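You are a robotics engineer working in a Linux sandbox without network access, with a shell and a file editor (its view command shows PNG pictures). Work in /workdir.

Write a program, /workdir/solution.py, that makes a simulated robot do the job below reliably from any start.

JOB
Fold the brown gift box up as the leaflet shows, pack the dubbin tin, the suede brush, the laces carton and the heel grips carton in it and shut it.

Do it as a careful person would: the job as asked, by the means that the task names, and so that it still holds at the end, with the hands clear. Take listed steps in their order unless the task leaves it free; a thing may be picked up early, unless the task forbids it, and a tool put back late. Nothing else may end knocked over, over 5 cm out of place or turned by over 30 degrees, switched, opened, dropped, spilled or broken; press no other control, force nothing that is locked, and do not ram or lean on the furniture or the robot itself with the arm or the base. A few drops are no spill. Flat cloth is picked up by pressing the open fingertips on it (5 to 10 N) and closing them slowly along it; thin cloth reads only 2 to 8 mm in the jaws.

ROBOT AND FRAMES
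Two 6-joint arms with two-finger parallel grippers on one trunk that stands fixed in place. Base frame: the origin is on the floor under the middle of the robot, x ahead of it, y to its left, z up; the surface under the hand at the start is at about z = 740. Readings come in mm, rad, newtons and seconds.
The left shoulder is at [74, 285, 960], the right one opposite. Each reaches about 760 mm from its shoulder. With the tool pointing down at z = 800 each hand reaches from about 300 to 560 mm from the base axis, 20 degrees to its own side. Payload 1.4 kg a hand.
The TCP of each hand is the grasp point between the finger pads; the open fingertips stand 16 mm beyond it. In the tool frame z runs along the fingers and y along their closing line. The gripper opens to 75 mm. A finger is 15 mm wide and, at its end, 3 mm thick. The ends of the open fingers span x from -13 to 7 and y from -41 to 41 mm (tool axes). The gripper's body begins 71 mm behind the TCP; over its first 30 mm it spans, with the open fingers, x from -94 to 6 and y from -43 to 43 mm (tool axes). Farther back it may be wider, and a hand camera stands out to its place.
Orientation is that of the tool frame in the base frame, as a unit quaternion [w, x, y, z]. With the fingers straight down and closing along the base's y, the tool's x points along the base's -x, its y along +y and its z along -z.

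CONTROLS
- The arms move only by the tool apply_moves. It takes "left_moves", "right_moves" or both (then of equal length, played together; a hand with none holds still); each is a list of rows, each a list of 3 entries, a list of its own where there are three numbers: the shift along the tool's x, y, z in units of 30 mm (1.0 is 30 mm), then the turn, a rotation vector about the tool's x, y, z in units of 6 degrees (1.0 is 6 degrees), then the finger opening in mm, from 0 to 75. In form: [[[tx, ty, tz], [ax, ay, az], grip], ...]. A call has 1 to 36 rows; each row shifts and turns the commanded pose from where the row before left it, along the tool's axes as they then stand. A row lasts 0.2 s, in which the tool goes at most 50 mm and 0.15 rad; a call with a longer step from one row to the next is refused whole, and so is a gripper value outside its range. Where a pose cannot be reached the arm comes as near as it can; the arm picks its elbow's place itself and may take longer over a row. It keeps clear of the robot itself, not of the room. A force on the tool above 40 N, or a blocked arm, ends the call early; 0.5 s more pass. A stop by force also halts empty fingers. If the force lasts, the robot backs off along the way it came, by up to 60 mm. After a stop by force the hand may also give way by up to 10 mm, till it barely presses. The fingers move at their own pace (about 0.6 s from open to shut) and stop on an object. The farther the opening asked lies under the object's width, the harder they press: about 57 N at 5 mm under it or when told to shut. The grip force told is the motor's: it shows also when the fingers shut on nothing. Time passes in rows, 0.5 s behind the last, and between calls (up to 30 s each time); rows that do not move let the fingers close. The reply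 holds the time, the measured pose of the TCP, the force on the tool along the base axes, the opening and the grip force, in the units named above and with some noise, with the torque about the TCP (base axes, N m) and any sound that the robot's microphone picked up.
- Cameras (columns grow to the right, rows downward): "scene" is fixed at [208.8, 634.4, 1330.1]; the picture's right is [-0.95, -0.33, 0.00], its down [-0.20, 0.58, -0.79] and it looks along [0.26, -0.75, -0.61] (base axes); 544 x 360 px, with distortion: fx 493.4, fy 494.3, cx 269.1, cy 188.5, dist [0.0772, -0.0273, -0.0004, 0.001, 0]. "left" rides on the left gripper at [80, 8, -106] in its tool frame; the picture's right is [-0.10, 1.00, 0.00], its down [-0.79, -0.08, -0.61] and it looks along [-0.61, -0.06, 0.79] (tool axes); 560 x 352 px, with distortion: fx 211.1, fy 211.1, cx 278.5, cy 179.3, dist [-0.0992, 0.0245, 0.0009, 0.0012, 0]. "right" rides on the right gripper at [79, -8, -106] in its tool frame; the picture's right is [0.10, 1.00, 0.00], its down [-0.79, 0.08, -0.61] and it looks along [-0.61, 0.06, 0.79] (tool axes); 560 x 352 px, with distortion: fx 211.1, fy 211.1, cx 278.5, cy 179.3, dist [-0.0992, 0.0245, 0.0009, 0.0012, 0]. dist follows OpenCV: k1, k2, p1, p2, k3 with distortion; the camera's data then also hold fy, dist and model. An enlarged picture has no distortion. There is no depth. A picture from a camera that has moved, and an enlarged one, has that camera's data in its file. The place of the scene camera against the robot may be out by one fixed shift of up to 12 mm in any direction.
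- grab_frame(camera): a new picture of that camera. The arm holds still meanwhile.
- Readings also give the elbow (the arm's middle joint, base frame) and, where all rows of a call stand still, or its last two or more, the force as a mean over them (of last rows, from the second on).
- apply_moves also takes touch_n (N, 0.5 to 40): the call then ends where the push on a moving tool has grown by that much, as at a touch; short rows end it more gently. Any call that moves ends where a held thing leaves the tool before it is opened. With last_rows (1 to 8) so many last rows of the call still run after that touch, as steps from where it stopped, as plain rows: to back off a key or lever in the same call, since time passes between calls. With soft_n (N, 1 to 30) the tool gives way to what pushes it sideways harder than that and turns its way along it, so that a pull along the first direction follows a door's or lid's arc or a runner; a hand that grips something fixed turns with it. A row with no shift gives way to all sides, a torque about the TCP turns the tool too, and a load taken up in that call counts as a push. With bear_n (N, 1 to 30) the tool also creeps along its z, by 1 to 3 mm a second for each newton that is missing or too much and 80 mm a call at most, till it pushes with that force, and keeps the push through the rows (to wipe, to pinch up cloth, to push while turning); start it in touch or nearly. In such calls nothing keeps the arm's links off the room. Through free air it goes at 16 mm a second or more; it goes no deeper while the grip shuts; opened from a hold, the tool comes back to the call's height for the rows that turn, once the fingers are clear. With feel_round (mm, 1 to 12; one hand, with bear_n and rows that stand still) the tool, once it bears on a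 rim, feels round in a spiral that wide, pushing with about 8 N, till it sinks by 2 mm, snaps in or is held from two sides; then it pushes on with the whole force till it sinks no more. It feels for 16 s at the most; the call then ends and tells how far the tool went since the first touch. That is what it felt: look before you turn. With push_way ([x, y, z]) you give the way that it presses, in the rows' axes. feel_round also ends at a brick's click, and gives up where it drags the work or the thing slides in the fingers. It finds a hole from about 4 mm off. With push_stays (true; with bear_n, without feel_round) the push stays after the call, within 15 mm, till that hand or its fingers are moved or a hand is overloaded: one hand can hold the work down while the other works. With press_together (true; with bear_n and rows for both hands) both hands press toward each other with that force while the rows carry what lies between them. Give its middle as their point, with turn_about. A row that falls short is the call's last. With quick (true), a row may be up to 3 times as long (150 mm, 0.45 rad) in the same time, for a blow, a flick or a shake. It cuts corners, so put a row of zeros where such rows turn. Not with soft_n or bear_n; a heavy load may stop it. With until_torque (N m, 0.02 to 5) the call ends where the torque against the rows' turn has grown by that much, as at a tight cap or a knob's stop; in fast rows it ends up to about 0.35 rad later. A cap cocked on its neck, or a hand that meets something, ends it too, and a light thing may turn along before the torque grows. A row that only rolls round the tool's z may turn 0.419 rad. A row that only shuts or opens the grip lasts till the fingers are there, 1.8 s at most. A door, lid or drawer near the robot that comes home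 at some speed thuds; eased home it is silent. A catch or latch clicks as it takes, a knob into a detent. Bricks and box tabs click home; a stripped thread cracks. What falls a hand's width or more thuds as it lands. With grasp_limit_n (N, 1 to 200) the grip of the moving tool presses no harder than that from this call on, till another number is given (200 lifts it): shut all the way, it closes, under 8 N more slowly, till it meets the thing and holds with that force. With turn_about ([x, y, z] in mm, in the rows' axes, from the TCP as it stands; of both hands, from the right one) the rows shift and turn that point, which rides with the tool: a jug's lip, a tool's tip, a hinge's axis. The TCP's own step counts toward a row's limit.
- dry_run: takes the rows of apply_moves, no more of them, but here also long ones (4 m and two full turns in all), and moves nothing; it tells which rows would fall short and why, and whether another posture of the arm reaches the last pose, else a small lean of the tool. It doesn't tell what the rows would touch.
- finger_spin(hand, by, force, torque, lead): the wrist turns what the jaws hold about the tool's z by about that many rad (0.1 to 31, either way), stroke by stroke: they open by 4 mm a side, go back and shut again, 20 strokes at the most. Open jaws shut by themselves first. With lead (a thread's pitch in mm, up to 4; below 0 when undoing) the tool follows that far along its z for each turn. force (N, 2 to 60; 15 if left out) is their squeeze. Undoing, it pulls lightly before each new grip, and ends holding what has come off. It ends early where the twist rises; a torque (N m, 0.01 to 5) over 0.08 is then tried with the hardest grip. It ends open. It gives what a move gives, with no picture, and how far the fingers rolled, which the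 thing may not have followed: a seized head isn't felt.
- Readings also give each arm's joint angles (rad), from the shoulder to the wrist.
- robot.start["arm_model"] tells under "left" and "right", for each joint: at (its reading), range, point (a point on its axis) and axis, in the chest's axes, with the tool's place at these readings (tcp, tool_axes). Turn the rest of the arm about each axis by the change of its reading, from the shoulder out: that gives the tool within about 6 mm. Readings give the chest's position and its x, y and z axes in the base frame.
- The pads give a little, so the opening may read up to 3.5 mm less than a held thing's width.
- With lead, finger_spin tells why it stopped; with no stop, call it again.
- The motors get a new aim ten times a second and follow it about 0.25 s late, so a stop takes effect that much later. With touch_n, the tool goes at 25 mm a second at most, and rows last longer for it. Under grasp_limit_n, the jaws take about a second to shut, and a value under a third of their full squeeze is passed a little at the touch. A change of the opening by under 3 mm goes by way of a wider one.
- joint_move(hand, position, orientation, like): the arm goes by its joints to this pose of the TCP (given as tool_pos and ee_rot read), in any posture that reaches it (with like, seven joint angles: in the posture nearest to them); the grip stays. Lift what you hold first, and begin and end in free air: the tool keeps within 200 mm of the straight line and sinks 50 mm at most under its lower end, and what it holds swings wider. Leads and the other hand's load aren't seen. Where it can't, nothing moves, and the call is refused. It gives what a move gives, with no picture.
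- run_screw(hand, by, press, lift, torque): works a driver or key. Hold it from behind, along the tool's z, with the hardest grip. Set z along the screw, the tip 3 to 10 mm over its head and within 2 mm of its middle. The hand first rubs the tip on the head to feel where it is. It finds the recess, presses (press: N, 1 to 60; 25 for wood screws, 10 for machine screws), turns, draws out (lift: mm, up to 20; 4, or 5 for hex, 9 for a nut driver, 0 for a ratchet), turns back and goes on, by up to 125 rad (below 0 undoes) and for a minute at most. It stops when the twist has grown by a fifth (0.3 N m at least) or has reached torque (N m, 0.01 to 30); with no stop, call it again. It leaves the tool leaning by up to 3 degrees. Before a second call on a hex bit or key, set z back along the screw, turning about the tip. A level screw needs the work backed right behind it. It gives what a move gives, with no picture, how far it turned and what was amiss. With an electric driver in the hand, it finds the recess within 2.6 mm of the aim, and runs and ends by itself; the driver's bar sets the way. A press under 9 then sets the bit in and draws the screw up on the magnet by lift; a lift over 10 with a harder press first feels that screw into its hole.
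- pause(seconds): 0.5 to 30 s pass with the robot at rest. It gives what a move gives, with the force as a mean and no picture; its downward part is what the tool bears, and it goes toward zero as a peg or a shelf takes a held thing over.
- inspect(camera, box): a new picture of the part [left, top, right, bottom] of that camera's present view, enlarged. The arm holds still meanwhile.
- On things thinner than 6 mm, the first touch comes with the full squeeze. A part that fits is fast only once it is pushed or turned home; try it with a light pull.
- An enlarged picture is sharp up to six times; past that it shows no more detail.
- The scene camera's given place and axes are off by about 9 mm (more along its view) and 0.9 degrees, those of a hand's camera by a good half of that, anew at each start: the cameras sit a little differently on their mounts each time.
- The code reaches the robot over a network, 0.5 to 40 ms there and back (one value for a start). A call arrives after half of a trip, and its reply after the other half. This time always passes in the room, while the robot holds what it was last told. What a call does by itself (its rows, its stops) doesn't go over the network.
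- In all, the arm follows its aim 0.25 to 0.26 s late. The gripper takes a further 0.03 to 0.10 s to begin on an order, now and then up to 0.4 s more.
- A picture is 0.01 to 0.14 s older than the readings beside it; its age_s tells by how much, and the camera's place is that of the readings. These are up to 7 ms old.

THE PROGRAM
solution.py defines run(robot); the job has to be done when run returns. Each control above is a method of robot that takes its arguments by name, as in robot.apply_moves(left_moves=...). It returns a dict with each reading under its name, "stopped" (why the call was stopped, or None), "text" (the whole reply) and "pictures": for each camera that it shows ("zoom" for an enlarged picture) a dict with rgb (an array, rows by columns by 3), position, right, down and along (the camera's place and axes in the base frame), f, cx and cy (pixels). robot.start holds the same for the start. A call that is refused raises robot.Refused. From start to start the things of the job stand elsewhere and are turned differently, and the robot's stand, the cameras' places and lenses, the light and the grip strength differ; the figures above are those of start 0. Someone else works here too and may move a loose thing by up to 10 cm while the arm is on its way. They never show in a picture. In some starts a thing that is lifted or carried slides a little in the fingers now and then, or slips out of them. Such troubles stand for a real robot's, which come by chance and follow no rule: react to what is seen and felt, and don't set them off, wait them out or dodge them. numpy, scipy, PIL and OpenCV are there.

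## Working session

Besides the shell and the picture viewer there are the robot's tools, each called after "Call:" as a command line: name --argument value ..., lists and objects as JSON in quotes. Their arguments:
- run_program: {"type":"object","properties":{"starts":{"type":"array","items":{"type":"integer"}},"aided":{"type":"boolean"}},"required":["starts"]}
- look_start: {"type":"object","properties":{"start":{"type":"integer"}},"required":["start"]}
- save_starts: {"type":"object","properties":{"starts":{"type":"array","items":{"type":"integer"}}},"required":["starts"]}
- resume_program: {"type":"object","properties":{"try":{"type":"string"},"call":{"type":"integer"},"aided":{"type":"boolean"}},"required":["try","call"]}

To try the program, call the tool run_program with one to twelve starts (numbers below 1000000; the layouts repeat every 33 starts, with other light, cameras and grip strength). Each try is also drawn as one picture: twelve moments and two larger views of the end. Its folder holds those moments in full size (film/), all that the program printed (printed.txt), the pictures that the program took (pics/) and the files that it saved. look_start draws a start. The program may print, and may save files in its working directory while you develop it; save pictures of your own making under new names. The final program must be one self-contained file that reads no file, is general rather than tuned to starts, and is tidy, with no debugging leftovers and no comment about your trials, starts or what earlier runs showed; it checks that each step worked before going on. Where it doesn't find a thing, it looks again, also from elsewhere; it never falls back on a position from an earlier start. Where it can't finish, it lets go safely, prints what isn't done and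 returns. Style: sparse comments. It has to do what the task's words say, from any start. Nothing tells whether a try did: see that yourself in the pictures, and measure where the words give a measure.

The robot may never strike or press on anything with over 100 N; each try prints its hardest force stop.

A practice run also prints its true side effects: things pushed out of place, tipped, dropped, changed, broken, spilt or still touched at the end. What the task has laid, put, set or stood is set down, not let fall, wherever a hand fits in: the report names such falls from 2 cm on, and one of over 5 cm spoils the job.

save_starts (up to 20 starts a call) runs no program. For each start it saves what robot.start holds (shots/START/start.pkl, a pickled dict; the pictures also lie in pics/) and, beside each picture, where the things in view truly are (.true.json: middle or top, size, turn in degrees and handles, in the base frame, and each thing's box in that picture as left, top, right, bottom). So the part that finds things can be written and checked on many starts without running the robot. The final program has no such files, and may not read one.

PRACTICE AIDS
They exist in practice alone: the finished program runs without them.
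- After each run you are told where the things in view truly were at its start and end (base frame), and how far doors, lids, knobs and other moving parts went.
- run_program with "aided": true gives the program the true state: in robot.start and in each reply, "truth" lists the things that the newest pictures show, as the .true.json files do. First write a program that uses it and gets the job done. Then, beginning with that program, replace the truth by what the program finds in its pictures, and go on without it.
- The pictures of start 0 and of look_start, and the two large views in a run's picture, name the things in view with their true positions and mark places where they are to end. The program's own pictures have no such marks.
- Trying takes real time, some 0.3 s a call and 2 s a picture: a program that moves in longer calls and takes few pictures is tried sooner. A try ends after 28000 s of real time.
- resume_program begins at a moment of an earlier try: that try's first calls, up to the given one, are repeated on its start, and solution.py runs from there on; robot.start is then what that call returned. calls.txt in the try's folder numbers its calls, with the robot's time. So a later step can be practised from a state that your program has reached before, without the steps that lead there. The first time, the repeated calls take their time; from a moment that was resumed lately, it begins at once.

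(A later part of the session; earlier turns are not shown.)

```bash
cd /workdir && cat src/motion.py src/fit.py
```

```text
# ---------------------------------------------------------------- motion

STIFF = vec(80, 80, 80, 10, 10, 10)                 # N m / rad
STICK = np.radians([0.3, 1.15, 1.0, 1.5, 1.4, 1.7])  # lag of each joint behind its aim, from friction
TIP = 16.0


class Trouble(Exception):
    pass


def jacobian(hand, q, point):
    s = SIDE[hand]
    axes = (-s * EZ, EY, EY, EY, s * EX, s * EZ)
    return np.array([np.cross(F[:3, :3] @ a, point - F[:3, 3]) for F, a in zip(arm_frames(hand, q), axes)]).T


def strain(hand, q, step):
    """How far the joints' aims have to lead for the step's force."""
    return jacobian(hand, q, move_pts(step.T, step.at)).T @ step.force / 1000 / STIFF if step.force.any() else 0 * q


class Step:
    """One row: the tool's true pose, the opening, and the force that the tool is to exert at a point of it."""

    def __init__(self, T, grip, force=(0, 0, 0), at=(0, 0, TIP)):
        self.T, self.grip, self.force, self.at = T, float(grip), np.array(force, float), np.array(at, float)

    def moved(self, T):
        return Step(T @ self.T, self.grip, T[:3, :3] @ self.force, self.at)

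    def slack(self, lift=0.0):
        return Step(pose(p=lift * EZ) @ self.T, self.grip, at=self.at)

    def toward(self, other, t):
        return Step(blend(self.T, other.T, t), self.grip + t * (other.grip - self.grip),
                    self.force + t * (other.force - self.force), self.at + t * (other.at - self.at))


class Arm:
    def __init__(self, hand, reading):
        self.hand = hand
        self.offset = np.zeros(6)  # true joint angles less the read ones
        self.mount = None
        self.update(reading)
        self.resync()
        self.travel = np.zeros(6)

    def resync(self):
        self.aim = self.read.copy()
        self.q_goal = self.q.copy()
        self.goal = Step(self.true(), min(self.width, 75))
        self.way, self.trim = np.zeros(6), np.zeros(6)

    def update(self, r):
        h = self.hand
        w, x, y, z = r[h + "_ee_rot"]
        self.q = np.array(r[h + "_joint angles"])[[0, 1, 3, 4, 5, 6]]
        self.read = pose(Rotation.from_quat([x, y, z, w]).as_matrix(), r[h + "_tool_pos"])
        self.q += joints_for(h, self.read)[0] - self.q if abs(joints_for(h, self.read)[0] - self.q).max() < 0.02 else 0
        self.width = r[h + "_gripper_width"]
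        self.force = np.array(r[h + "_ft_force"])

    def true(self):
        return arm_frames(self.hand, self.q + self.offset)[-1]

    def set_offset(self, offset):
        self.offset = offset
        self.goal = Step(arm_frames(self.hand, self.q_goal + offset)[-1], self.goal.grip, self.goal.force, self.goal.at)

    def room(self, T):
        """How far the joints stay from their limits at a true pose of the tool."""
        q, room = joints_for(self.hand, T)
        q = q - self.offset
        return min(room + 0.05, (q - LOW).min(), (HIGH - q).min())

    def aim_for(self, step):
        """The pose to command so that friction and the wanted force leave the tool at the step's pose."""
        q = joints_for(self.hand, step.T)[0] - self.offset
        self.way = np.clip(self.way + (q - self.q_goal) / math.radians(0.12), -1, 1)
        self.travel += abs(q - self.q_goal)
        self.trim *= np.exp(-abs(q - self.q_goal) / math.radians(8))
        self.q_goal, self.goal = q, step
        q = q + STICK * self.way + self.trim + strain(self.hand, q + self.offset, step)
        return arm_frames(self.hand, np.clip(q, LOW + 0.01, HIGH - 0.01))[-1]


class Rig:
    def __init__(self, robot):
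        self.robot = robot
        self.arm = {h: Arm(h, robot.start) for h in HANDS}
        self.last = robot.start
        self.slips = 0

    def note(self, reading):
        self.last = reading
        for arm in self.arm.values():
            arm.update(reading)

    def play(self, left=None, right=None, **options):
        paths = {h: p for h, p in (("left", left), ("right", right)) if p}
        count = max(len(p) for p in paths.values())
        for h, path in paths.items():
            if min(self.arm[h].room(s.T) for s in path) < -0.005:
                raise Trouble(f"the {h} hand cannot reach")
        rows, origin = {h: [] for h in paths}, []
        for k in range(count):
            steps = {h: p[min(k, len(p) - 1)] for h, p in paths.items()}
            aims = {h: self.arm[h].aim_for(s) for h, s in steps.items()}
            parts = max(math.ceil(max(d / 48, a / 8.3, 0.01)) for d, a in (gap(self.arm[h].aim, aims[h]) for h in paths))
            origin += [k] * parts
            for h in paths:
                arm = self.arm[h]
                first = arm.aim
                for i in range(parts):
                    T = blend(first, aims[h], (i + 1) / parts)
                    D = inv(arm.aim) @ T
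                    rows[h].append([(D[:3, 3] / 30).tolist(), (np.degrees(logr(D[:3, :3])) / 6).tolist(), steps[h].grip])
                    arm.aim = T
        for k in range(0, len(origin), 36):
            self.note(self.robot.apply_moves(**{h + "_moves": r[k:k + 36] for h, r in rows.items()}, **options))
            why = self.last["stopped"]
            if why:
                for h in paths:
                    self.arm[h].resync()
                if "left the tool" not in why:
                    raise Trouble(why)
                self.slips += 1
                done = origin[min(k + int(re.search(r"row (\d+)", self.last["text"]).group(1)), len(origin)) - 1]
                return self.play(**{h: p[min(done, len(p) - 1):] for h, p in paths.items()}, **options)
        return self.last

    def line(self, hand, *steps, speed=30.0, turn=6.0):
        """Rows from the arm's present goal through the steps."""
        out, a = [], self.arm[hand].goal
        for b in steps:
            d, ang = gap(a.T, b.T)
            n = math.ceil(max(d / speed, ang / turn, np.linalg.norm(b.force - a.force) / 4, 1))
            out += [a.toward(b, (i + 1) / n) for i in range(n)]
            a = b
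        return out

    def go(self, hand, *steps, **pace):
        return self.play(**{hand: self.line(hand, *steps, **pace)})

    def grip(self, hand, width, limit):
        arm = self.arm[hand]
        arm.goal = Step(arm.goal.T, width, arm.goal.force, arm.goal.at)
        self.note(self.robot.apply_moves(**{hand + "_moves": [[[0, 0, 0], [0, 0, 0], float(width)]]}, grasp_limit_n=limit))
        if self.last["stopped"]:
            arm.resync()

    def settle(self, hand, within=0.8, tries=3):
        """In free air: takes out what the joints have fallen short of the goal."""
        arm = self.arm[hand]
        for _ in range(tries):
            if np.linalg.norm(move_pts(arm.true(), arm.goal.at) - move_pts(arm.goal.T, arm.goal.at)) < within:
                return
            miss = arm.q_goal - arm.q
            far = abs(miss) > np.radians([0.05, 0.05, 0.05, 0.12, 0.12, 0.3])
            turned = far & (miss * arm.way < 0)
            arm.trim = np.where(turned, -(arm.trim + miss), np.where(far, arm.trim + miss, arm.trim))
            arm.way = np.where(far, np.sign(miss), arm.way)
            self.play(**{hand: [arm.goal]})


# ---------------------------------------------------------------- fitting the card to pictures

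def in_polygon(pts, poly):
    x, y = pts[..., 0, None], pts[..., 1, None]
    a, b = poly, np.roll(poly, -1, 0)
    cross = (a[:, 1] > y) != (b[:, 1] > y)
    at = a[:, 0] + (y - a[:, 1]) * (b[:, 0] - a[:, 0]) / np.where(a[:, 1] == b[:, 1], 1, b[:, 1] - a[:, 1])
    return (cross & (x < at)).sum(-1) % 2 == 1


NAMES = list(PANELS)
OUTLINES = [np.array(PANELS[n][3], float) for n in NAMES]


def card_marks(step=9.0):
    """Points along the cuts and creases: place, outward direction, panel, and the crease's panel or -1."""
    marks = []
    for k, outline in [*enumerate(OUTLINES), *((0, np.array(s)) for s in SLOTS)]:
        hole = len(outline) == 4 and k == 0 and abs(outline[0, 0]) < 60
        for a, b in zip(outline, np.roll(outline, -1, 0)):
            length = np.linalg.norm(b - a)
            if length < 7:
                continue
            out = vec(b[1] - a[1], a[0] - b[0]) / length
            if in_polygon((a + b) / 2 + 0.3 * out, outline) != hole:
                out = -out
            n = max(1, round((length - 3) / step))
            for t in (np.arange(n) + 0.5) / n:
                p = a + (b - a) * (1.5 + t * (length - 3)) / length
                beyond = [j for j, o in enumerate(OUTLINES) if j != k and in_polygon(p + 0.5 * out, o)]
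                if not beyond:
                    marks.append((*p, *out, k, -1))
                elif PANELS[NAMES[beyond[0]]][0] == NAMES[k]:
                    marks.append((*p, *out, k, beyond[0]))
    return np.array(marks)


MARKS = card_marks()


def all_panel_poses(angles):
    out = {}
    for name, (parent, point, axis, _) in PANELS.items():
        out[name] = np.eye(4) if parent is None else out[parent] @ about(
            (*point, CARD / 2), (*axis, 0), angles.get(name, 0.0))
    return np.array([out[n] for n in NAMES])


def finger_mask(view, tool, width, held=None):
    """Where the hand's own fingers and body, and the corners of what it holds, stand in its picture."""
    mask = np.zeros(view.rgb.shape[:2], np.uint8)
    parts = [[(x, y, z) for x in (8, -95) for y in (-50, 50) for z in (-68, -80)]]
    for s in (1, -1):
        parts.append([(x, s * (width / 2 + y), z) for z, xs, ys in (
            (18, (-8, 7), (-2, 5)), (-25, (-45, 8), (-2, 14)), (-72, (-95, 8), (-2, 28))) for x in xs for y in ys])
    for part in parts + ([] if held is None else [held]):
        px = view.pixels(move_pts(tool, part))
        cv2.fillConvexPoly(mask, cv2.convexHull(np.clip(px, -5e3, 5e3).astype(np.int32)), 1)
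    return cv2.dilate(mask, np.ones((5, 5), np.uint8))


class Sight:
    """The marks of the card as one picture should show them, and how well it shows them at each sideways shift."""

    SUB = 2

    def __init__(self, view, camera, angles, reach, panels=None):
        frames = all_panel_poses(angles)
        eye = camera[:3, 3]
        m = MARKS if panels is None else MARKS[np.isin(MARKS[:, 4], [NAMES.index(n) for n in panels])]
        k, child, out = m[:, 4].astype(int), m[:, 5].astype(int), np.c_[m[:, 2:4], 0 * m[:, 0]]
        local_eye = np.einsum("nji,nj->ni", frames[:, :3, :3], eye - frames[:, :3, 3])
        local = np.c_[m[:, :2], np.full(len(m), CARD / 2)]
        to_eye = local_eye[k] - local
        to_eye /= np.linalg.norm(to_eye, axis=1)[:, None]
        facing, above = (to_eye * out).sum(1), to_eye[:, 2]
        bent = np.radians([angles.get(n, 0.0) for n in NAMES])[child] * (child >= 0)
        corner = abs(bent) > 0.45
        crease, face = (child >= 0) & ~corner, (child < 0) & (facing > 0.12)
        beyond = above * np.cos(bent) - facing * np.sin(bent)
        inward = np.c_[-np.sin(bent / 2), np.cos(bent / 2)] * np.sign(bent)[:, None]
        grazing = np.c_[above, -facing] / (np.hypot(above, facing) + 1e-9)[:, None]
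        grazing *= -np.sign((grazing * inward).sum(1))[:, None]
        hollow = (above * bent > 0) & (beyond * bent > 0)
        off = np.where(hollow[:, None], inward / np.maximum(np.cos(bent / 2), 0.4)[:, None],
                       np.where((above * beyond > 0)[:, None], -inward, grazing))
        off = np.where(corner[:, None], off, np.c_[0 * above, np.sign(above) * ~face])
        local = np.c_[local + CARD / 2 * (off[:, :1] * out + off[:, 1:] * EZ), np.ones(len(m))]
        P = np.einsum("nij,nj->ni", frames[k], local)[:, :3]
        keep = ~crease | (above > 0.15)
        for j, F in enumerate(frames):
            q, e = (P - F[:3, 3]) @ F[:3, :3], local_eye[j]
            with np.errstate(divide="ignore", invalid="ignore"):
                t = (CARD / 2 - q[:, 2]) / (e[2] - q[:, 2])
            hit = (t > 0) & (t < 1) & (k != j) & (child != j) & (abs(q[:, 2] - CARD / 2) > 1.7)
            if hit.any():
                keep[hit] &= ~in_polygon((q[hit] + t[hit, None] * (e - q[hit]))[:, :2], OUTLINES[j])

        def shifted(d):
            return view.pixels(P + np.einsum("nij,nj->ni", frames[k][:, :3, :3], d), camera) - px

        px = view.pixels(P, camera)
        along = shifted(np.c_[-m[:, 3], m[:, 2], 0 * k] * 0.1) * 10
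        scale = np.linalg.norm(along, axis=1) + 1e-9
        normal = along[:, ::-1] * (1, -1) / scale[:, None]
        wide = abs((shifted(np.where(crease[:, None], out * 4.5, EZ * CARD)) * normal).sum(1))
        keep &= view.inside(px, 4) & ((P - eye) @ camera[:3, 2] > 25) & (scale > 0.12)
        keep &= (~crease | (wide > 1.0))
        if view.mask is not None:
            at = np.clip(px, 0, view.size - 1).astype(int)
            keep &= view.mask[at[:, 1], at[:, 0]] == 0
        self.view, self.reach = view, reach
        self.k, self.local, self.px, self.normal = k[keep], local[keep], px[keep], normal[keep]
        self.crease, self.face, self.corner = crease[keep], face[keep], corner[keep]
        self.score = self.scores(along[keep], wide[keep]) if keep.any() and reach else np.zeros((0, 2 * reach * self.SUB + 1))

    def scores(self, along, wide):
        view, sub, pad = self.view, self.SUB, 14
        s = np.arange(-(self.reach + pad) * sub, (self.reach + pad) * sub + 1) / sub
        length = np.clip(4 * np.linalg.norm(along, axis=1), 3, 9)
        t = np.linspace(-1, 1, 7)[None, :, None] * (along * (length / np.linalg.norm(along, axis=1))[:, None])[:, None]
        grid = (self.px[:, None, None] + t[:, :, None] + s[:, None] * self.normal[:, None, None]).astype(np.float32)
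        grid = grid.reshape(-1, len(s), 2)
        strip = cv2.remap(view.tones(), grid, None, cv2.INTER_LINEAR, borderValue=(0, 0, 0, 1))
        strip = strip.reshape(len(self.px), 7, len(s), 4).mean(1)
        total = np.cumsum(strip, 1)
        rows, mid = np.arange(len(strip))[:, None], np.arange(pad * sub, len(s) - pad * sub)[None]

        def mean(lo, hi):
            lo, hi = (np.round(np.broadcast_to(x, len(strip)) * sub).astype(int)[:, None] for x in (lo, hi))
            return (total[rows, mid + hi] - total[rows, mid + lo - 1]) / (hi - lo + 1)[..., None]

        half = np.clip(wide / 2, 0.5, 7)
        core = np.maximum(half - 0.5, 0.5) * np.where(self.crease, 0.7, 1)
        near, far = half + 0.8, half + np.where(self.crease, 1.8 + 0.7 * half, 2.3)
        middle, left, right = mean(-core, core), mean(-far, -near), mean(near, far)
        dl, dr = left[..., 0] - middle[..., 0], right[..., 0] - middle[..., 0]
        dark = np.maximum(0.75 * np.minimum(dl, dr) + 0.25 * np.minimum(np.maximum(dl, dr), 3 * np.minimum(dl, dr)), 0)

        def jump(at):
            slope = (mean(at + 3, at + 5) - mean(at + 0.5, at + 2.5) + mean(at - 2.5, at - 0.5) - mean(at - 5, at - 3)) / 2
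            return np.linalg.norm((mean(at + 0.5, at + 2) - mean(at - 2, at - 0.5) - slope)[..., :3] * (1, 1.5, 1.5), axis=-1)

        r = dark / np.where(self.crease, 0.03, np.clip(0.04 * wide, 0.04, 0.2))[:, None]
        borders = (jump(-half) + jump(half)) / 0.2
        r = np.where(self.face[:, None], np.maximum(r, borders), np.where(self.crease[:, None], r, jump(0) / 0.05))
        score = r * r / (1 + r * r) * (0.8 + 0.2 * r / np.maximum(ndimage.maximum_filter1d(r, 13, 1), 1e-6)) ** 3
        return (score * (np.maximum(left[..., 3], right[..., 3]) < 0.05)).astype(np.float32)

    def shifts(self, camera, angles):
        P = np.einsum("nij,nj->ni", all_panel_poses(angles)[self.k], self.local)[:, :3]
        return ((self.view.pixels(P, camera) - self.px) * self.normal).sum(1)


def carried_by(name):
    """The panel and those that hang on it."""
    return [name, *(n for child in NAMES if PANELS[child][0] == name for n in carried_by(child))]


def scan_fold(view, camera, angles, name, low, high):
    """How well the picture shows the panel at each angle: the angles, and a value for each."""
    tried = np.arange(low, high + 1, 1.5 if name in ("back", "lid") else 3)
    values = []
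    for a in tried:
        score = Sight(view, camera, {**angles, name: a}, 6, carried_by(name)).score
        near = score[:, 8:17] * np.exp(-0.5 * (np.arange(-4, 5) / 3.5) ** 2)
        values.append((near.max(1, initial=0) - 0.5 * score.mean(1) - 0.25).sum())
    return tried, np.array(values)


def climb(score, J, prior_at, x, widths):
    """Moves x (in units of its prior spread) so that the shifts J x sit on peaks of the score rows."""
    s = (np.arange(score.shape[1]) - score.shape[1] // 2) / Sight.SUB
    for width in widths:
        for _ in range(3):
            w = score * np.exp(-0.5 * ((s - (J @ x)[:, None]) / width) ** 2)
            mass = w.sum(1) + 1e-9
            target = w @ s / mass
            weight = np.minimum(mass / (Sight.SUB * min(width, 1.5) * 1.5), 1) ** 2 / (0.5 + width) ** 2
            H = (J.T * weight) @ J + np.eye(len(x))
            x = np.linalg.solve(H, (J.T * weight) @ target + prior_at)
    return x, H


def score_at(score, shifts):
    at = np.clip(np.round(shifts * Sight.SUB).astype(int) + score.shape[1] // 2, 0, score.shape[1] - 1)
    return score[np.arange(len(score)), at]


class Fit:
    """Finds the parameters for which scene(x) = (camera poses in the box frame, folds) matches the pictures."""

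    def __init__(self, views, scene, spread, panels=None, tries=6000):
        spread = np.array(spread, float)
        rng = np.random.default_rng(0)
        x = np.zeros(len(spread))
        for stage, reach in enumerate((None, 8, 5)):
            cameras, angles = scene(x * spread)
            if reach is None:
                probe = [Sight(v, c, angles, 1, panels) for v, c in zip(views, cameras)]
                swing = np.linalg.norm(self.slopes(probe, scene, x, spread), axis=1)
                reach = int(np.clip(2.8 * np.percentile(swing, 80), 6, 45)) if len(swing) else 6
            sights = [Sight(v, c, angles, reach, panels) for v, c in zip(views, cameras)]
            score = np.concatenate([s.score for s in sights])
            J = self.slopes(sights, scene, x, spread)
            if len(score) < 4:
                self.x, self.H, self.count, self.quality, self.sights = x * spread, np.eye(len(x)), 0, 0.0, []
                self.sigma = spread
                return
            score -= 0.7 * score.mean(1, keepdims=True)
            peaks = np.maximum(score, 0)
            if stage == 0:
                step = self.search(score, peaks, J, rng, tries, reach)
            else:
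                step, H = climb(peaks, J, -x, np.zeros(len(x)), (2.5, 1.5, 1) if stage == 1 else (1.2, 0.8))
            x = x + step
        self.x, self.H, self.sights = x * spread, H, sights
        self.sigma = np.sqrt(np.diag(np.linalg.inv(H))) * spread
        self.hits = score_at(ndimage.maximum_filter1d(peaks, 3, 1), J @ step)
        self.k = np.concatenate([s.k for s in sights])
        self.count, self.quality = len(self.hits), float(self.hits.mean())

    @staticmethod
    def slopes(sights, scene, x, spread):
        columns = []
        for d in np.eye(len(x)) * 0.02:
            cameras, angles = scene((x + d) * spread)
            columns.append(np.concatenate([s.shifts(c, angles) for s, c in zip(sights, cameras)]) / 0.02)
        return np.array(columns).T

    @staticmethod
    def search(score, peaks, J, rng, tries, reach):
        n = J.shape[1]
        X, value = rng.normal(size=(tries, n)) * 1.1, None
        for blur, noise in ((reach / 9, 0.35), (reach / 14, 0.18), (reach / 22, 0.08), (reach / 30, 0)):
            soft = ndimage.gaussian_filter1d(score, max(blur, 0.7) * Sight.SUB, axis=1) * max(blur / 1.2, 1)
            value = score_at(soft, X @ J.T).sum(1) - 0.25 * (X * X).sum(1)
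            X = X[np.argsort(-value)[:60]]
            if noise:
                X = np.concatenate([X, np.repeat(X, tries // 120, 0) + noise * rng.normal(size=(tries // 120 * 60, n))])
        ends = [climb(peaks, J, np.zeros(n), x, (3, 2, 1.2))[0] for x in X[:48:6]]
        return max(ends, key=lambda x: score_at(score, J @ x).sum() - 0.25 * x @ x)


# Outline of a finger: (z, x) of the slanted edge of its inner face, (z, thickness) of its straight edge.
FINGER_SLANT = np.array([(-32, -38.9), (-24, -33.4), (-16, -28.2), (-8, -23.2), (0, -18), (6, -12.9), (10, -9.3),
                         (13, -6.7)])
FINGER_BACK = np.array([(-54, 24.2), (-46, 22.3), (-38, 19), (-30, 15.6), (-22, 12.3), (-14, 9), (-6, 6.8), (0, 5.7),
                        (6, 4.7), (10, 3.9)])


def camera_mount(view, mount, width):
    """The camera's true pose on the tool, from the outline of the fingers in its picture, and how well it fits."""
    marks = []
    for s in (1, -1):
        marks += [((x, s * width / 2, z), (d, 0, 1), -EX)
                  for (z, x), d in zip(FINGER_SLANT, np.gradient(*FINGER_SLANT.T[::-1]))]
        marks += [((6, s * (width / 2 + y), z), (0, s * d, 1), s * EY)
                  for (z, y), d in zip(FINGER_BACK, np.gradient(*FINGER_BACK.T[::-1]))]
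        marks.append(((6, s * (width / 2 + 1.3), 16), EY, EX))
    P, along, outward = np.array(marks).transpose(1, 0, 2)

    def camera(x):
        return mount @ pose(rotv(np.radians(x[:3] * 0.5)), x[3:] * (4, 4, 7))

    x = np.zeros(6)
    for reach in (40, 6):
        px = view.pixels(P, camera(x))
        t = view.pixels(P + 0.1 * along, camera(x)) - px
        t /= np.linalg.norm(t, axis=1)[:, None]
        n = t[:, ::-1] * (1, -1)
        n *= np.sign(((view.pixels(P + 0.1 * outward, camera(x)) - px) * n).sum(1))[:, None]
        s = np.arange(-2 * reach - 4, 2 * reach + 5) / 2
        grid = px[:, None, None] + vec(-1.2, 0, 1.2)[:, None, None] * t[:, None, None] + s[:, None] * n[:, None, None]
        strip = cv2.remap(view.tones(), grid.reshape(-1, len(s), 2).astype(np.float32), None, cv2.INTER_LINEAR)
        strip = strip.reshape(len(P), 3, len(s), 4).mean(1)
        light = np.exp(strip[..., 0])
        warm = light * (0.5 + strip[..., 1] + strip[..., 2])
        r = np.maximum(2 * (warm[:, 6:-2] - warm[:, 2:-6]) / (light[:, 8:] + light[:, :-8]), 0)
        score = r / (r + 0.3) * (r / np.maximum(ndimage.maximum_filter1d(r, 9, 1), 1e-6)) ** 4
        J = np.array([((view.pixels(P, camera(x + d)) - px) * n).sum(1) / 0.02 for d in np.eye(6) * 0.02]).T
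        score, J = np.tile(score, (5, 1)), np.tile(J, (5, 1))
        if reach > 6:
            step = Fit.search(score - 0.7 * score.mean(1, keepdims=True), 2 * score, J, np.random.default_rng(0), 6000,
                              reach)
        else:
            step = climb(2 * score, J, -x, np.zeros(6), (2, 1.2, 0.8))[0]
        x = x + step
    return camera(x), float(score_at(score, J @ step).mean())
```

```bash
cd /workdir && cat src/search.py src/world.py src/plan.py
```

```text
# ---------------------------------------------------------------- searching pictures

class Plane:
    """A picture as it would look from above at one level, in a square round a point."""

    def __init__(self, view, camera, z, centre, half, cell):
        self.view, self.camera, self.z, self.cell = view, camera, z, cell
        self.n = fft.next_fast_len(int(2 * half / cell))
        self.origin = np.asarray(centre[:2], float) - self.n * cell / 2
        fine = (np.indices((2 * self.n, 2 * self.n)).transpose(1, 2, 0) / 2 - 0.25) * cell + self.origin
        points = np.dstack([fine, np.full(fine.shape[:2], z)])
        px = np.where(((points - camera[:3, 3]) @ camera[:3, 2] > 20)[..., None], view.pixels(points, camera), -9)
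        tones = cv2.remap(view.tones(), px.astype(np.float32), None, cv2.INTER_LINEAR, borderValue=(0, 0, 0, 1))
        seen = cv2.erode((tones[..., 3] < 0.01).astype(np.uint8), np.ones((7, 7), np.uint8))
        light = cv2.GaussianBlur(tones[..., :3], (0, 0), 0.8) * np.float32([1, 1.2, 1.2])
        slope = cv2.Sobel(light, -1, 0, 1) + 1j * cv2.Sobel(light, -1, 1, 0)
        power = (abs(slope) ** 2).sum(2)
        field = seen * (slope * slope).sum(2) / (power + 6 * np.median(power[seen > 0] if seen.any() else power) + 1e-6)
        self.tones, field = (a.reshape(self.n, 2, self.n, 2, -1).mean((1, 3)) for a in (tones, field))
        near, far = (ndimage.gaussian_filter(field[..., 0], s) for s in (0.9, 4))
        self.edges = fft.fft2((near - far).astype(np.complex64))

    def match(self, offsets, normals):
        """For each cell, how well edges with these normals lie at these offsets from it."""
        pattern = np.zeros((self.n, self.n), np.complex64)
        np.add.at(pattern, tuple(np.round(offsets / self.cell).astype(int).T % self.n), (normals @ (1, 1j)) ** 2)
        return fft.ifft2(self.edges * fft.fft2(pattern).conj()).real

    def peaks(self, values, turns, centre, radius, count, spacing):
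        """The best places (value, x, y, turn) within the radius of the centre, from a map for each turn."""
        cells = np.indices((self.n, self.n)).transpose(1, 2, 0) * self.cell + self.origin
        values, found = np.where(np.linalg.norm(cells - centre[:2], axis=2) < radius, values, -9e9), []
        for _ in range(count):
            k, i, j = np.unravel_index(values.argmax(), values.shape)
            found.append((values[k, i, j], *cells[i, j], turns[k]))
            r = int(spacing / self.cell)
            values[abs(wrap(turns - turns[k])) < 25, max(i - r, 0):i + r + 1, max(j - r, 0):j + r + 1] = -9e9
        return found


def search_box(view, camera, angles, centre, radius, turns):
    """Likely places of the box, the best first."""
    plane, maps = Plane(view, camera, TABLE + 2, centre, radius + 200, 3.0), []
    down = View({"rgb": view.rgb[:1, :1], "right": EY, "down": EX, "along": -EZ, "position": camera[:3, 3], "f": 200, "cx": 9e3, "cy": 9e3})
    down.size = vec(18e3, 18e3)
    for turn in turns:
        sight = Sight(down, inv(lying((*centre[:2], turn))) @ down.T, angles, 0)
        maps.append(plane.match(down.on_level(sight.px, plane.z)[:, :2] - centre[:2], sight.normal[:, ::-1]))
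    return plane.peaks(np.array(maps), turns, centre, radius, 4, 25)


# ---------------------------------------------------------------- what is known of the arms and the box

FOLDS = NAMES[1:]
JOINT_DOUBT = vec(1.2, 1.5, 2.0, 3.0, 2.5, 2.5)  # degrees, fixed for a start
PLAY_DOUBT = vec(0.45, 0.5, 0.6, 0.9, 0.7, 0.9)  # degrees, changes as a joint moves


class World:
    """A Kalman filter over the joints' errors, the box's place and its folds."""

    def __init__(self, rig, place, doubt):
        self.rig = rig
        self.mean = np.r_[np.zeros(24), place, np.zeros(len(FOLDS))]
        self.cov = np.diag(np.r_[JOINT_DOUBT, PLAY_DOUBT, JOINT_DOUBT, PLAY_DOUBT, doubt, np.zeros(len(FOLDS))] ** 2)

    @property
    def place(self):
        return self.mean[24:27].copy()

    @property
    def box(self):
        return lying(self.place)

    @property
    def angles(self):
        return dict(zip(FOLDS, self.mean[27:]))

    def loosen(self, shift, turn):
        self.cov[24:27, 24:27] += np.diag(vec(shift, shift, turn) ** 2)

    def moved_to(self, box_in_tool, tool):
        box = tool @ box_in_tool
        self.mean[24:27] = box[0, 3], box[1, 3], heading(box[:3, 0])
        self.loosen(9, 4)

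    def expect(self, name, angle, doubt=0.0):
        k = 27 + FOLDS.index(name)
        self.mean[k], self.cov[k], self.cov[:, k] = angle, 0, 0
        self.cov[k, k] = doubt ** 2

    def age(self, hand):
        arm, k = self.rig.arm[hand], 6 + 12 * HANDS.index(hand)
        keep = np.ones(len(self.mean))
        keep[k:k + 6] = 0.97 * np.exp(-np.degrees(arm.travel) / 12)
        arm.travel = np.zeros(6)
        self.mean *= keep
        self.cov *= np.outer(keep, keep)
        self.cov[k:k + 6, k:k + 6] += np.diag(PLAY_DOUBT ** 2 * (1 - keep[k:k + 6] ** 2))

    def picture(self, hand, held=None):
        arm = self.rig.arm[hand]
        reply = self.rig.robot.grab_frame(camera=hand)
        view = View(reply["pictures"][hand])
        if arm.mount is None:
            arm.mount, quality = camera_mount(view, inv(arm.read) @ view.T, arm.width)
            print("mount", hand, arm.mount[:3, 3], quality)
        view.mask = finger_mask(view, view.T @ inv(arm.mount), arm.width, held)
        self.reply = reply
        self.age(hand)
        return view

    def camera(self, hand):
        return self.rig.arm[hand].true() @ self.rig.arm[hand].mount

    def fitted(self, hand, view, mean, cov):
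        """The fit of a hand's picture to that belief, and the belief after it."""
        arm, k = self.rig.arm[hand], 12 * HANDS.index(hand)
        free = [j for j in range(27, len(mean)) if cov[j, j] > 0.01]
        pick = np.eye(len(mean))
        A = np.r_[pick[k:k + 6] + pick[k + 6:k + 12], pick[24:27], pick[free]]
        S = A @ cov @ A.T
        L, known = np.linalg.cholesky(S), dict(zip(FOLDS, mean[27:]))

        def scene(z):
            y = A @ mean + L @ z
            camera = arm_frames(hand, arm.q + np.radians(y[:6]))[-1] @ arm.mount
            return [inv(lying(y[6:9])) @ camera], {**known, **{FOLDS[j - 27]: a for j, a in zip(free, y[9:])}}

        fit = Fit([view], scene, np.full(len(S), 1.3))
        left = np.linalg.inv(np.eye(len(S)) + 0.5 * (fit.H - np.eye(len(S))) / 1.3 ** 2)
        gain = cov @ A.T @ np.linalg.inv(S)
        return fit, mean + gain @ L @ fit.x, cov - gain @ (S - L @ left @ L.T) @ gain.T

    def accept(self, fit, mean, cov, least):
        self.fit = fit
        if fit.count < 25 or fit.quality < least:
            return False
        self.mean, self.cov = mean, cov
        for i, h in enumerate(HANDS):
            self.rig.arm[h].set_offset(np.radians(mean[12 * i:12 * i + 6] + mean[12 * i + 6:12 * i + 12]))
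        return True

    def look(self, hand, held=None):
        view = self.picture(hand, held)
        return self.accept(*self.fitted(hand, view, self.mean, self.cov), 0.33)

    def try_places(self, hand, view, places, doubt):
        """Takes the place, if any, at which the box fits the picture best."""
        tried = []
        for place in places:
            mean, cov = self.mean.copy(), self.cov.copy()
            mean[24:27], cov[24:27], cov[:, 24:27] = place, 0, 0
            cov[24:27, 24:27] = np.diag(vec(doubt, doubt, 2) ** 2)
            tried.append(self.fitted(hand, view, mean, cov))
        self.tried = tried
        return self.accept(*max(tried, key=lambda t: (t[0].quality - 0.3) * t[0].count), 0.38)


# ---------------------------------------------------------------- room to move

# Balls (x, y, z, radius) on a finger, on the tool, on the wrist and on the forearm.
FINGER = np.array([(x, thick / 2, z, thick / 2) for z, thick, slant, count in (
    (14.5, 3, -4, 2), (5, 5, -13, 2), (-5, 7, -21, 3), (-16, 10, -28, 3), (-27, 14, -35, 3), (-39, 19, -45, 4), (-54, 24, -60, 4))
                   for x in np.linspace(slant + thick / 2, 6 - thick / 2, count)])
ON_TOOL = np.array([(x, y, -82, 13) for x in (-84, -57, -30, -4) for y in (-38, 0, 38)]
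                   + [(-44, 0, z, 32) for z in (-115, -140, -166)]
                   + [(10, 0, -120, 10), (35, 0, -120, 10), (60, 0, -120, 10), (88, 0, -116, 22)], float)
ON_WRIST = np.array([(45, 0, -74, 33), (75, 0, -74, 33), (0, 0, -37, 36), (0, 0, 0, 44)], float)
ON_FOREARM = np.array([(245 * t, 0, 60 * t, 38) for t in (0, 0.2, 0.4, 0.6, 0.8)], float)
RADII = np.r_[FINGER[:, 3], FINGER[:, 3], ON_TOOL[:, 3], ON_WRIST[:, 3], ON_FOREARM[:, 3]]
ON_FINGER = np.arange(len(RADII)) < 2 * len(FINGER)
ON_CAMERA = np.r_[np.zeros(2 * len(FINGER)), ON_TOOL[:, 0] > 0, np.zeros(len(ON_WRIST) + len(ON_FOREARM))] > 0
BOUNDS = np.array([(*o.min(0), 0, *o.max(0), CARD) for o in OUTLINES]).reshape(-1, 2, 3)


def hull(hand, q, grip):
    frames = arm_frames(hand, q)
    finger = FINGER[:, :3] + (0, grip / 2, 0)
    return np.r_[move_pts(frames[-1], np.r_[finger, finger * (1, -1, 1), ON_TOOL[:, :3]]),
                 move_pts(frames[3], ON_WRIST[:, :3]), move_pts(frames[2], ON_FOREARM[:, :3])]


def hull_at(hand, step):
    return hull(hand, joints_for(hand, step.T)[0], step.grip)


def apart(A, B):
    """The least gap between any of the hulls A and the hull B."""
    return (cdist(np.reshape(A, (-1, 3)), B).reshape(-1, len(RADII), len(RADII)) - RADII[:, None] - RADII).min()


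def from_trunk(P):
    return np.where(P[:, 2] < 1000, P[:, 0] - RADII - np.where(ON_CAMERA, 135, 172), 99).min()


class Room:
    """What stands in the way of an arm: card, blocks (pose, corners), the table and the trunk."""

    def __init__(self, box, angles, blocks):
        card = list(zip(box @ all_panel_poses(angles), BOUNDS))
        self.frames = np.array([inv(T) for T, _ in card + blocks])
        self.bounds = np.array([b for _, b in card + blocks], float)
        self.lying = [k for k, (T, b) in enumerate(card) if move_pts(T, b)[:, 2].max() < TABLE + 6]

    def distances(self, P):
        local = P @ self.frames[:, :3, :3].transpose(0, 2, 1) + self.frames[:, None, :3, 3]
        out = np.maximum(self.bounds[:, None, 0] - local, local - self.bounds[:, None, 1])
        return np.linalg.norm(np.maximum(out, 0), axis=2) + np.minimum(out.max(2), 0)

    def clearance(self, P, touching=None):
        """With touching, a list of panels, the fingers may touch these and whatever lies on the table."""
        d = self.distances(P) - RADII
        level = P[:, 2] - TABLE - RADII
        if touching is not None:
            d[np.ix_(self.lying + [NAMES.index(n) for n in touching], ON_FINGER)], level[ON_FINGER] = 99, 99
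        return min(d.min(), level.min(), from_trunk(P))


class Trial:
    """Steps tried out on the model: merit is above 0 if the arm can do them, and grows with the room to spare."""

    def __init__(self, arm, steps, room, touching, least=3):
        hand, joints = arm.hand, []
        self.merit = 10.0
        for step in steps:
            self.merit = min(self.merit, math.degrees(arm.room(step.T)) - 2)
            if self.merit <= 0:
                return
        for step in steps:
            q = joints_for(hand, step.T)[0]
            aim = q + strain(hand, q, step)
            joints.append((q, aim, step.grip))
            self.merit = min(self.merit, math.degrees(np.minimum(aim - arm.offset - LOW, HIGH - aim + arm.offset).min()) - 1,
                             2 * (23 - math.degrees(abs(aim - q).max())))
            if self.merit <= 0:
                return
        self.true = np.array([hull(hand, q, grip) for q, _, grip in joints])
        self.aimed = np.array([hull(hand, aim, grip) for _, aim, grip in joints])
        self.merit = min(self.merit, *(room.clearance(P, touching) - least for P in self.true), *map(from_trunk, self.aimed))

    def beside(self, other):
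        """The same for these steps while the other arm stands at its first."""
        return min(apart(self.true, other.true[0]) - 12, apart(self.aimed, other.aimed[0]) - 24,
                   apart(self.aimed, other.true[0]) - 4)


def raised(hand, T, lift):
    """That much higher, and drawn in toward the shoulder if it has to be."""
    inward = unit((vec(60, 300 * SIDE[hand], 0) - T[:3, 3]) * (1, 1, 0))
    for back in range(0, 80, 10):
        out = pose(p=lift * EZ + back * inward) @ T
        if joints_for(hand, out)[1] > 0.03:
            break
    return out


def by_joints(hand, a, b, degrees=5.0):
    qa, qb = joints_for(hand, a.T)[0], joints_for(hand, b.T)[0]
    n = math.ceil(max(np.degrees(abs(qb - qa) / (0.8, 1, 1, 1.4, 1.4, 1.6)).max() / degrees, 1))
    return [Step(arm_frames(hand, qa + (qb - qa) * (i + 1) / n)[-1], b.grip, at=b.at) for i in range(n - 1)] + [b]


def rest_step(hand):
    return Step(pose(DOWN, (270, 290 * SIDE[hand], 900)), 75)
```

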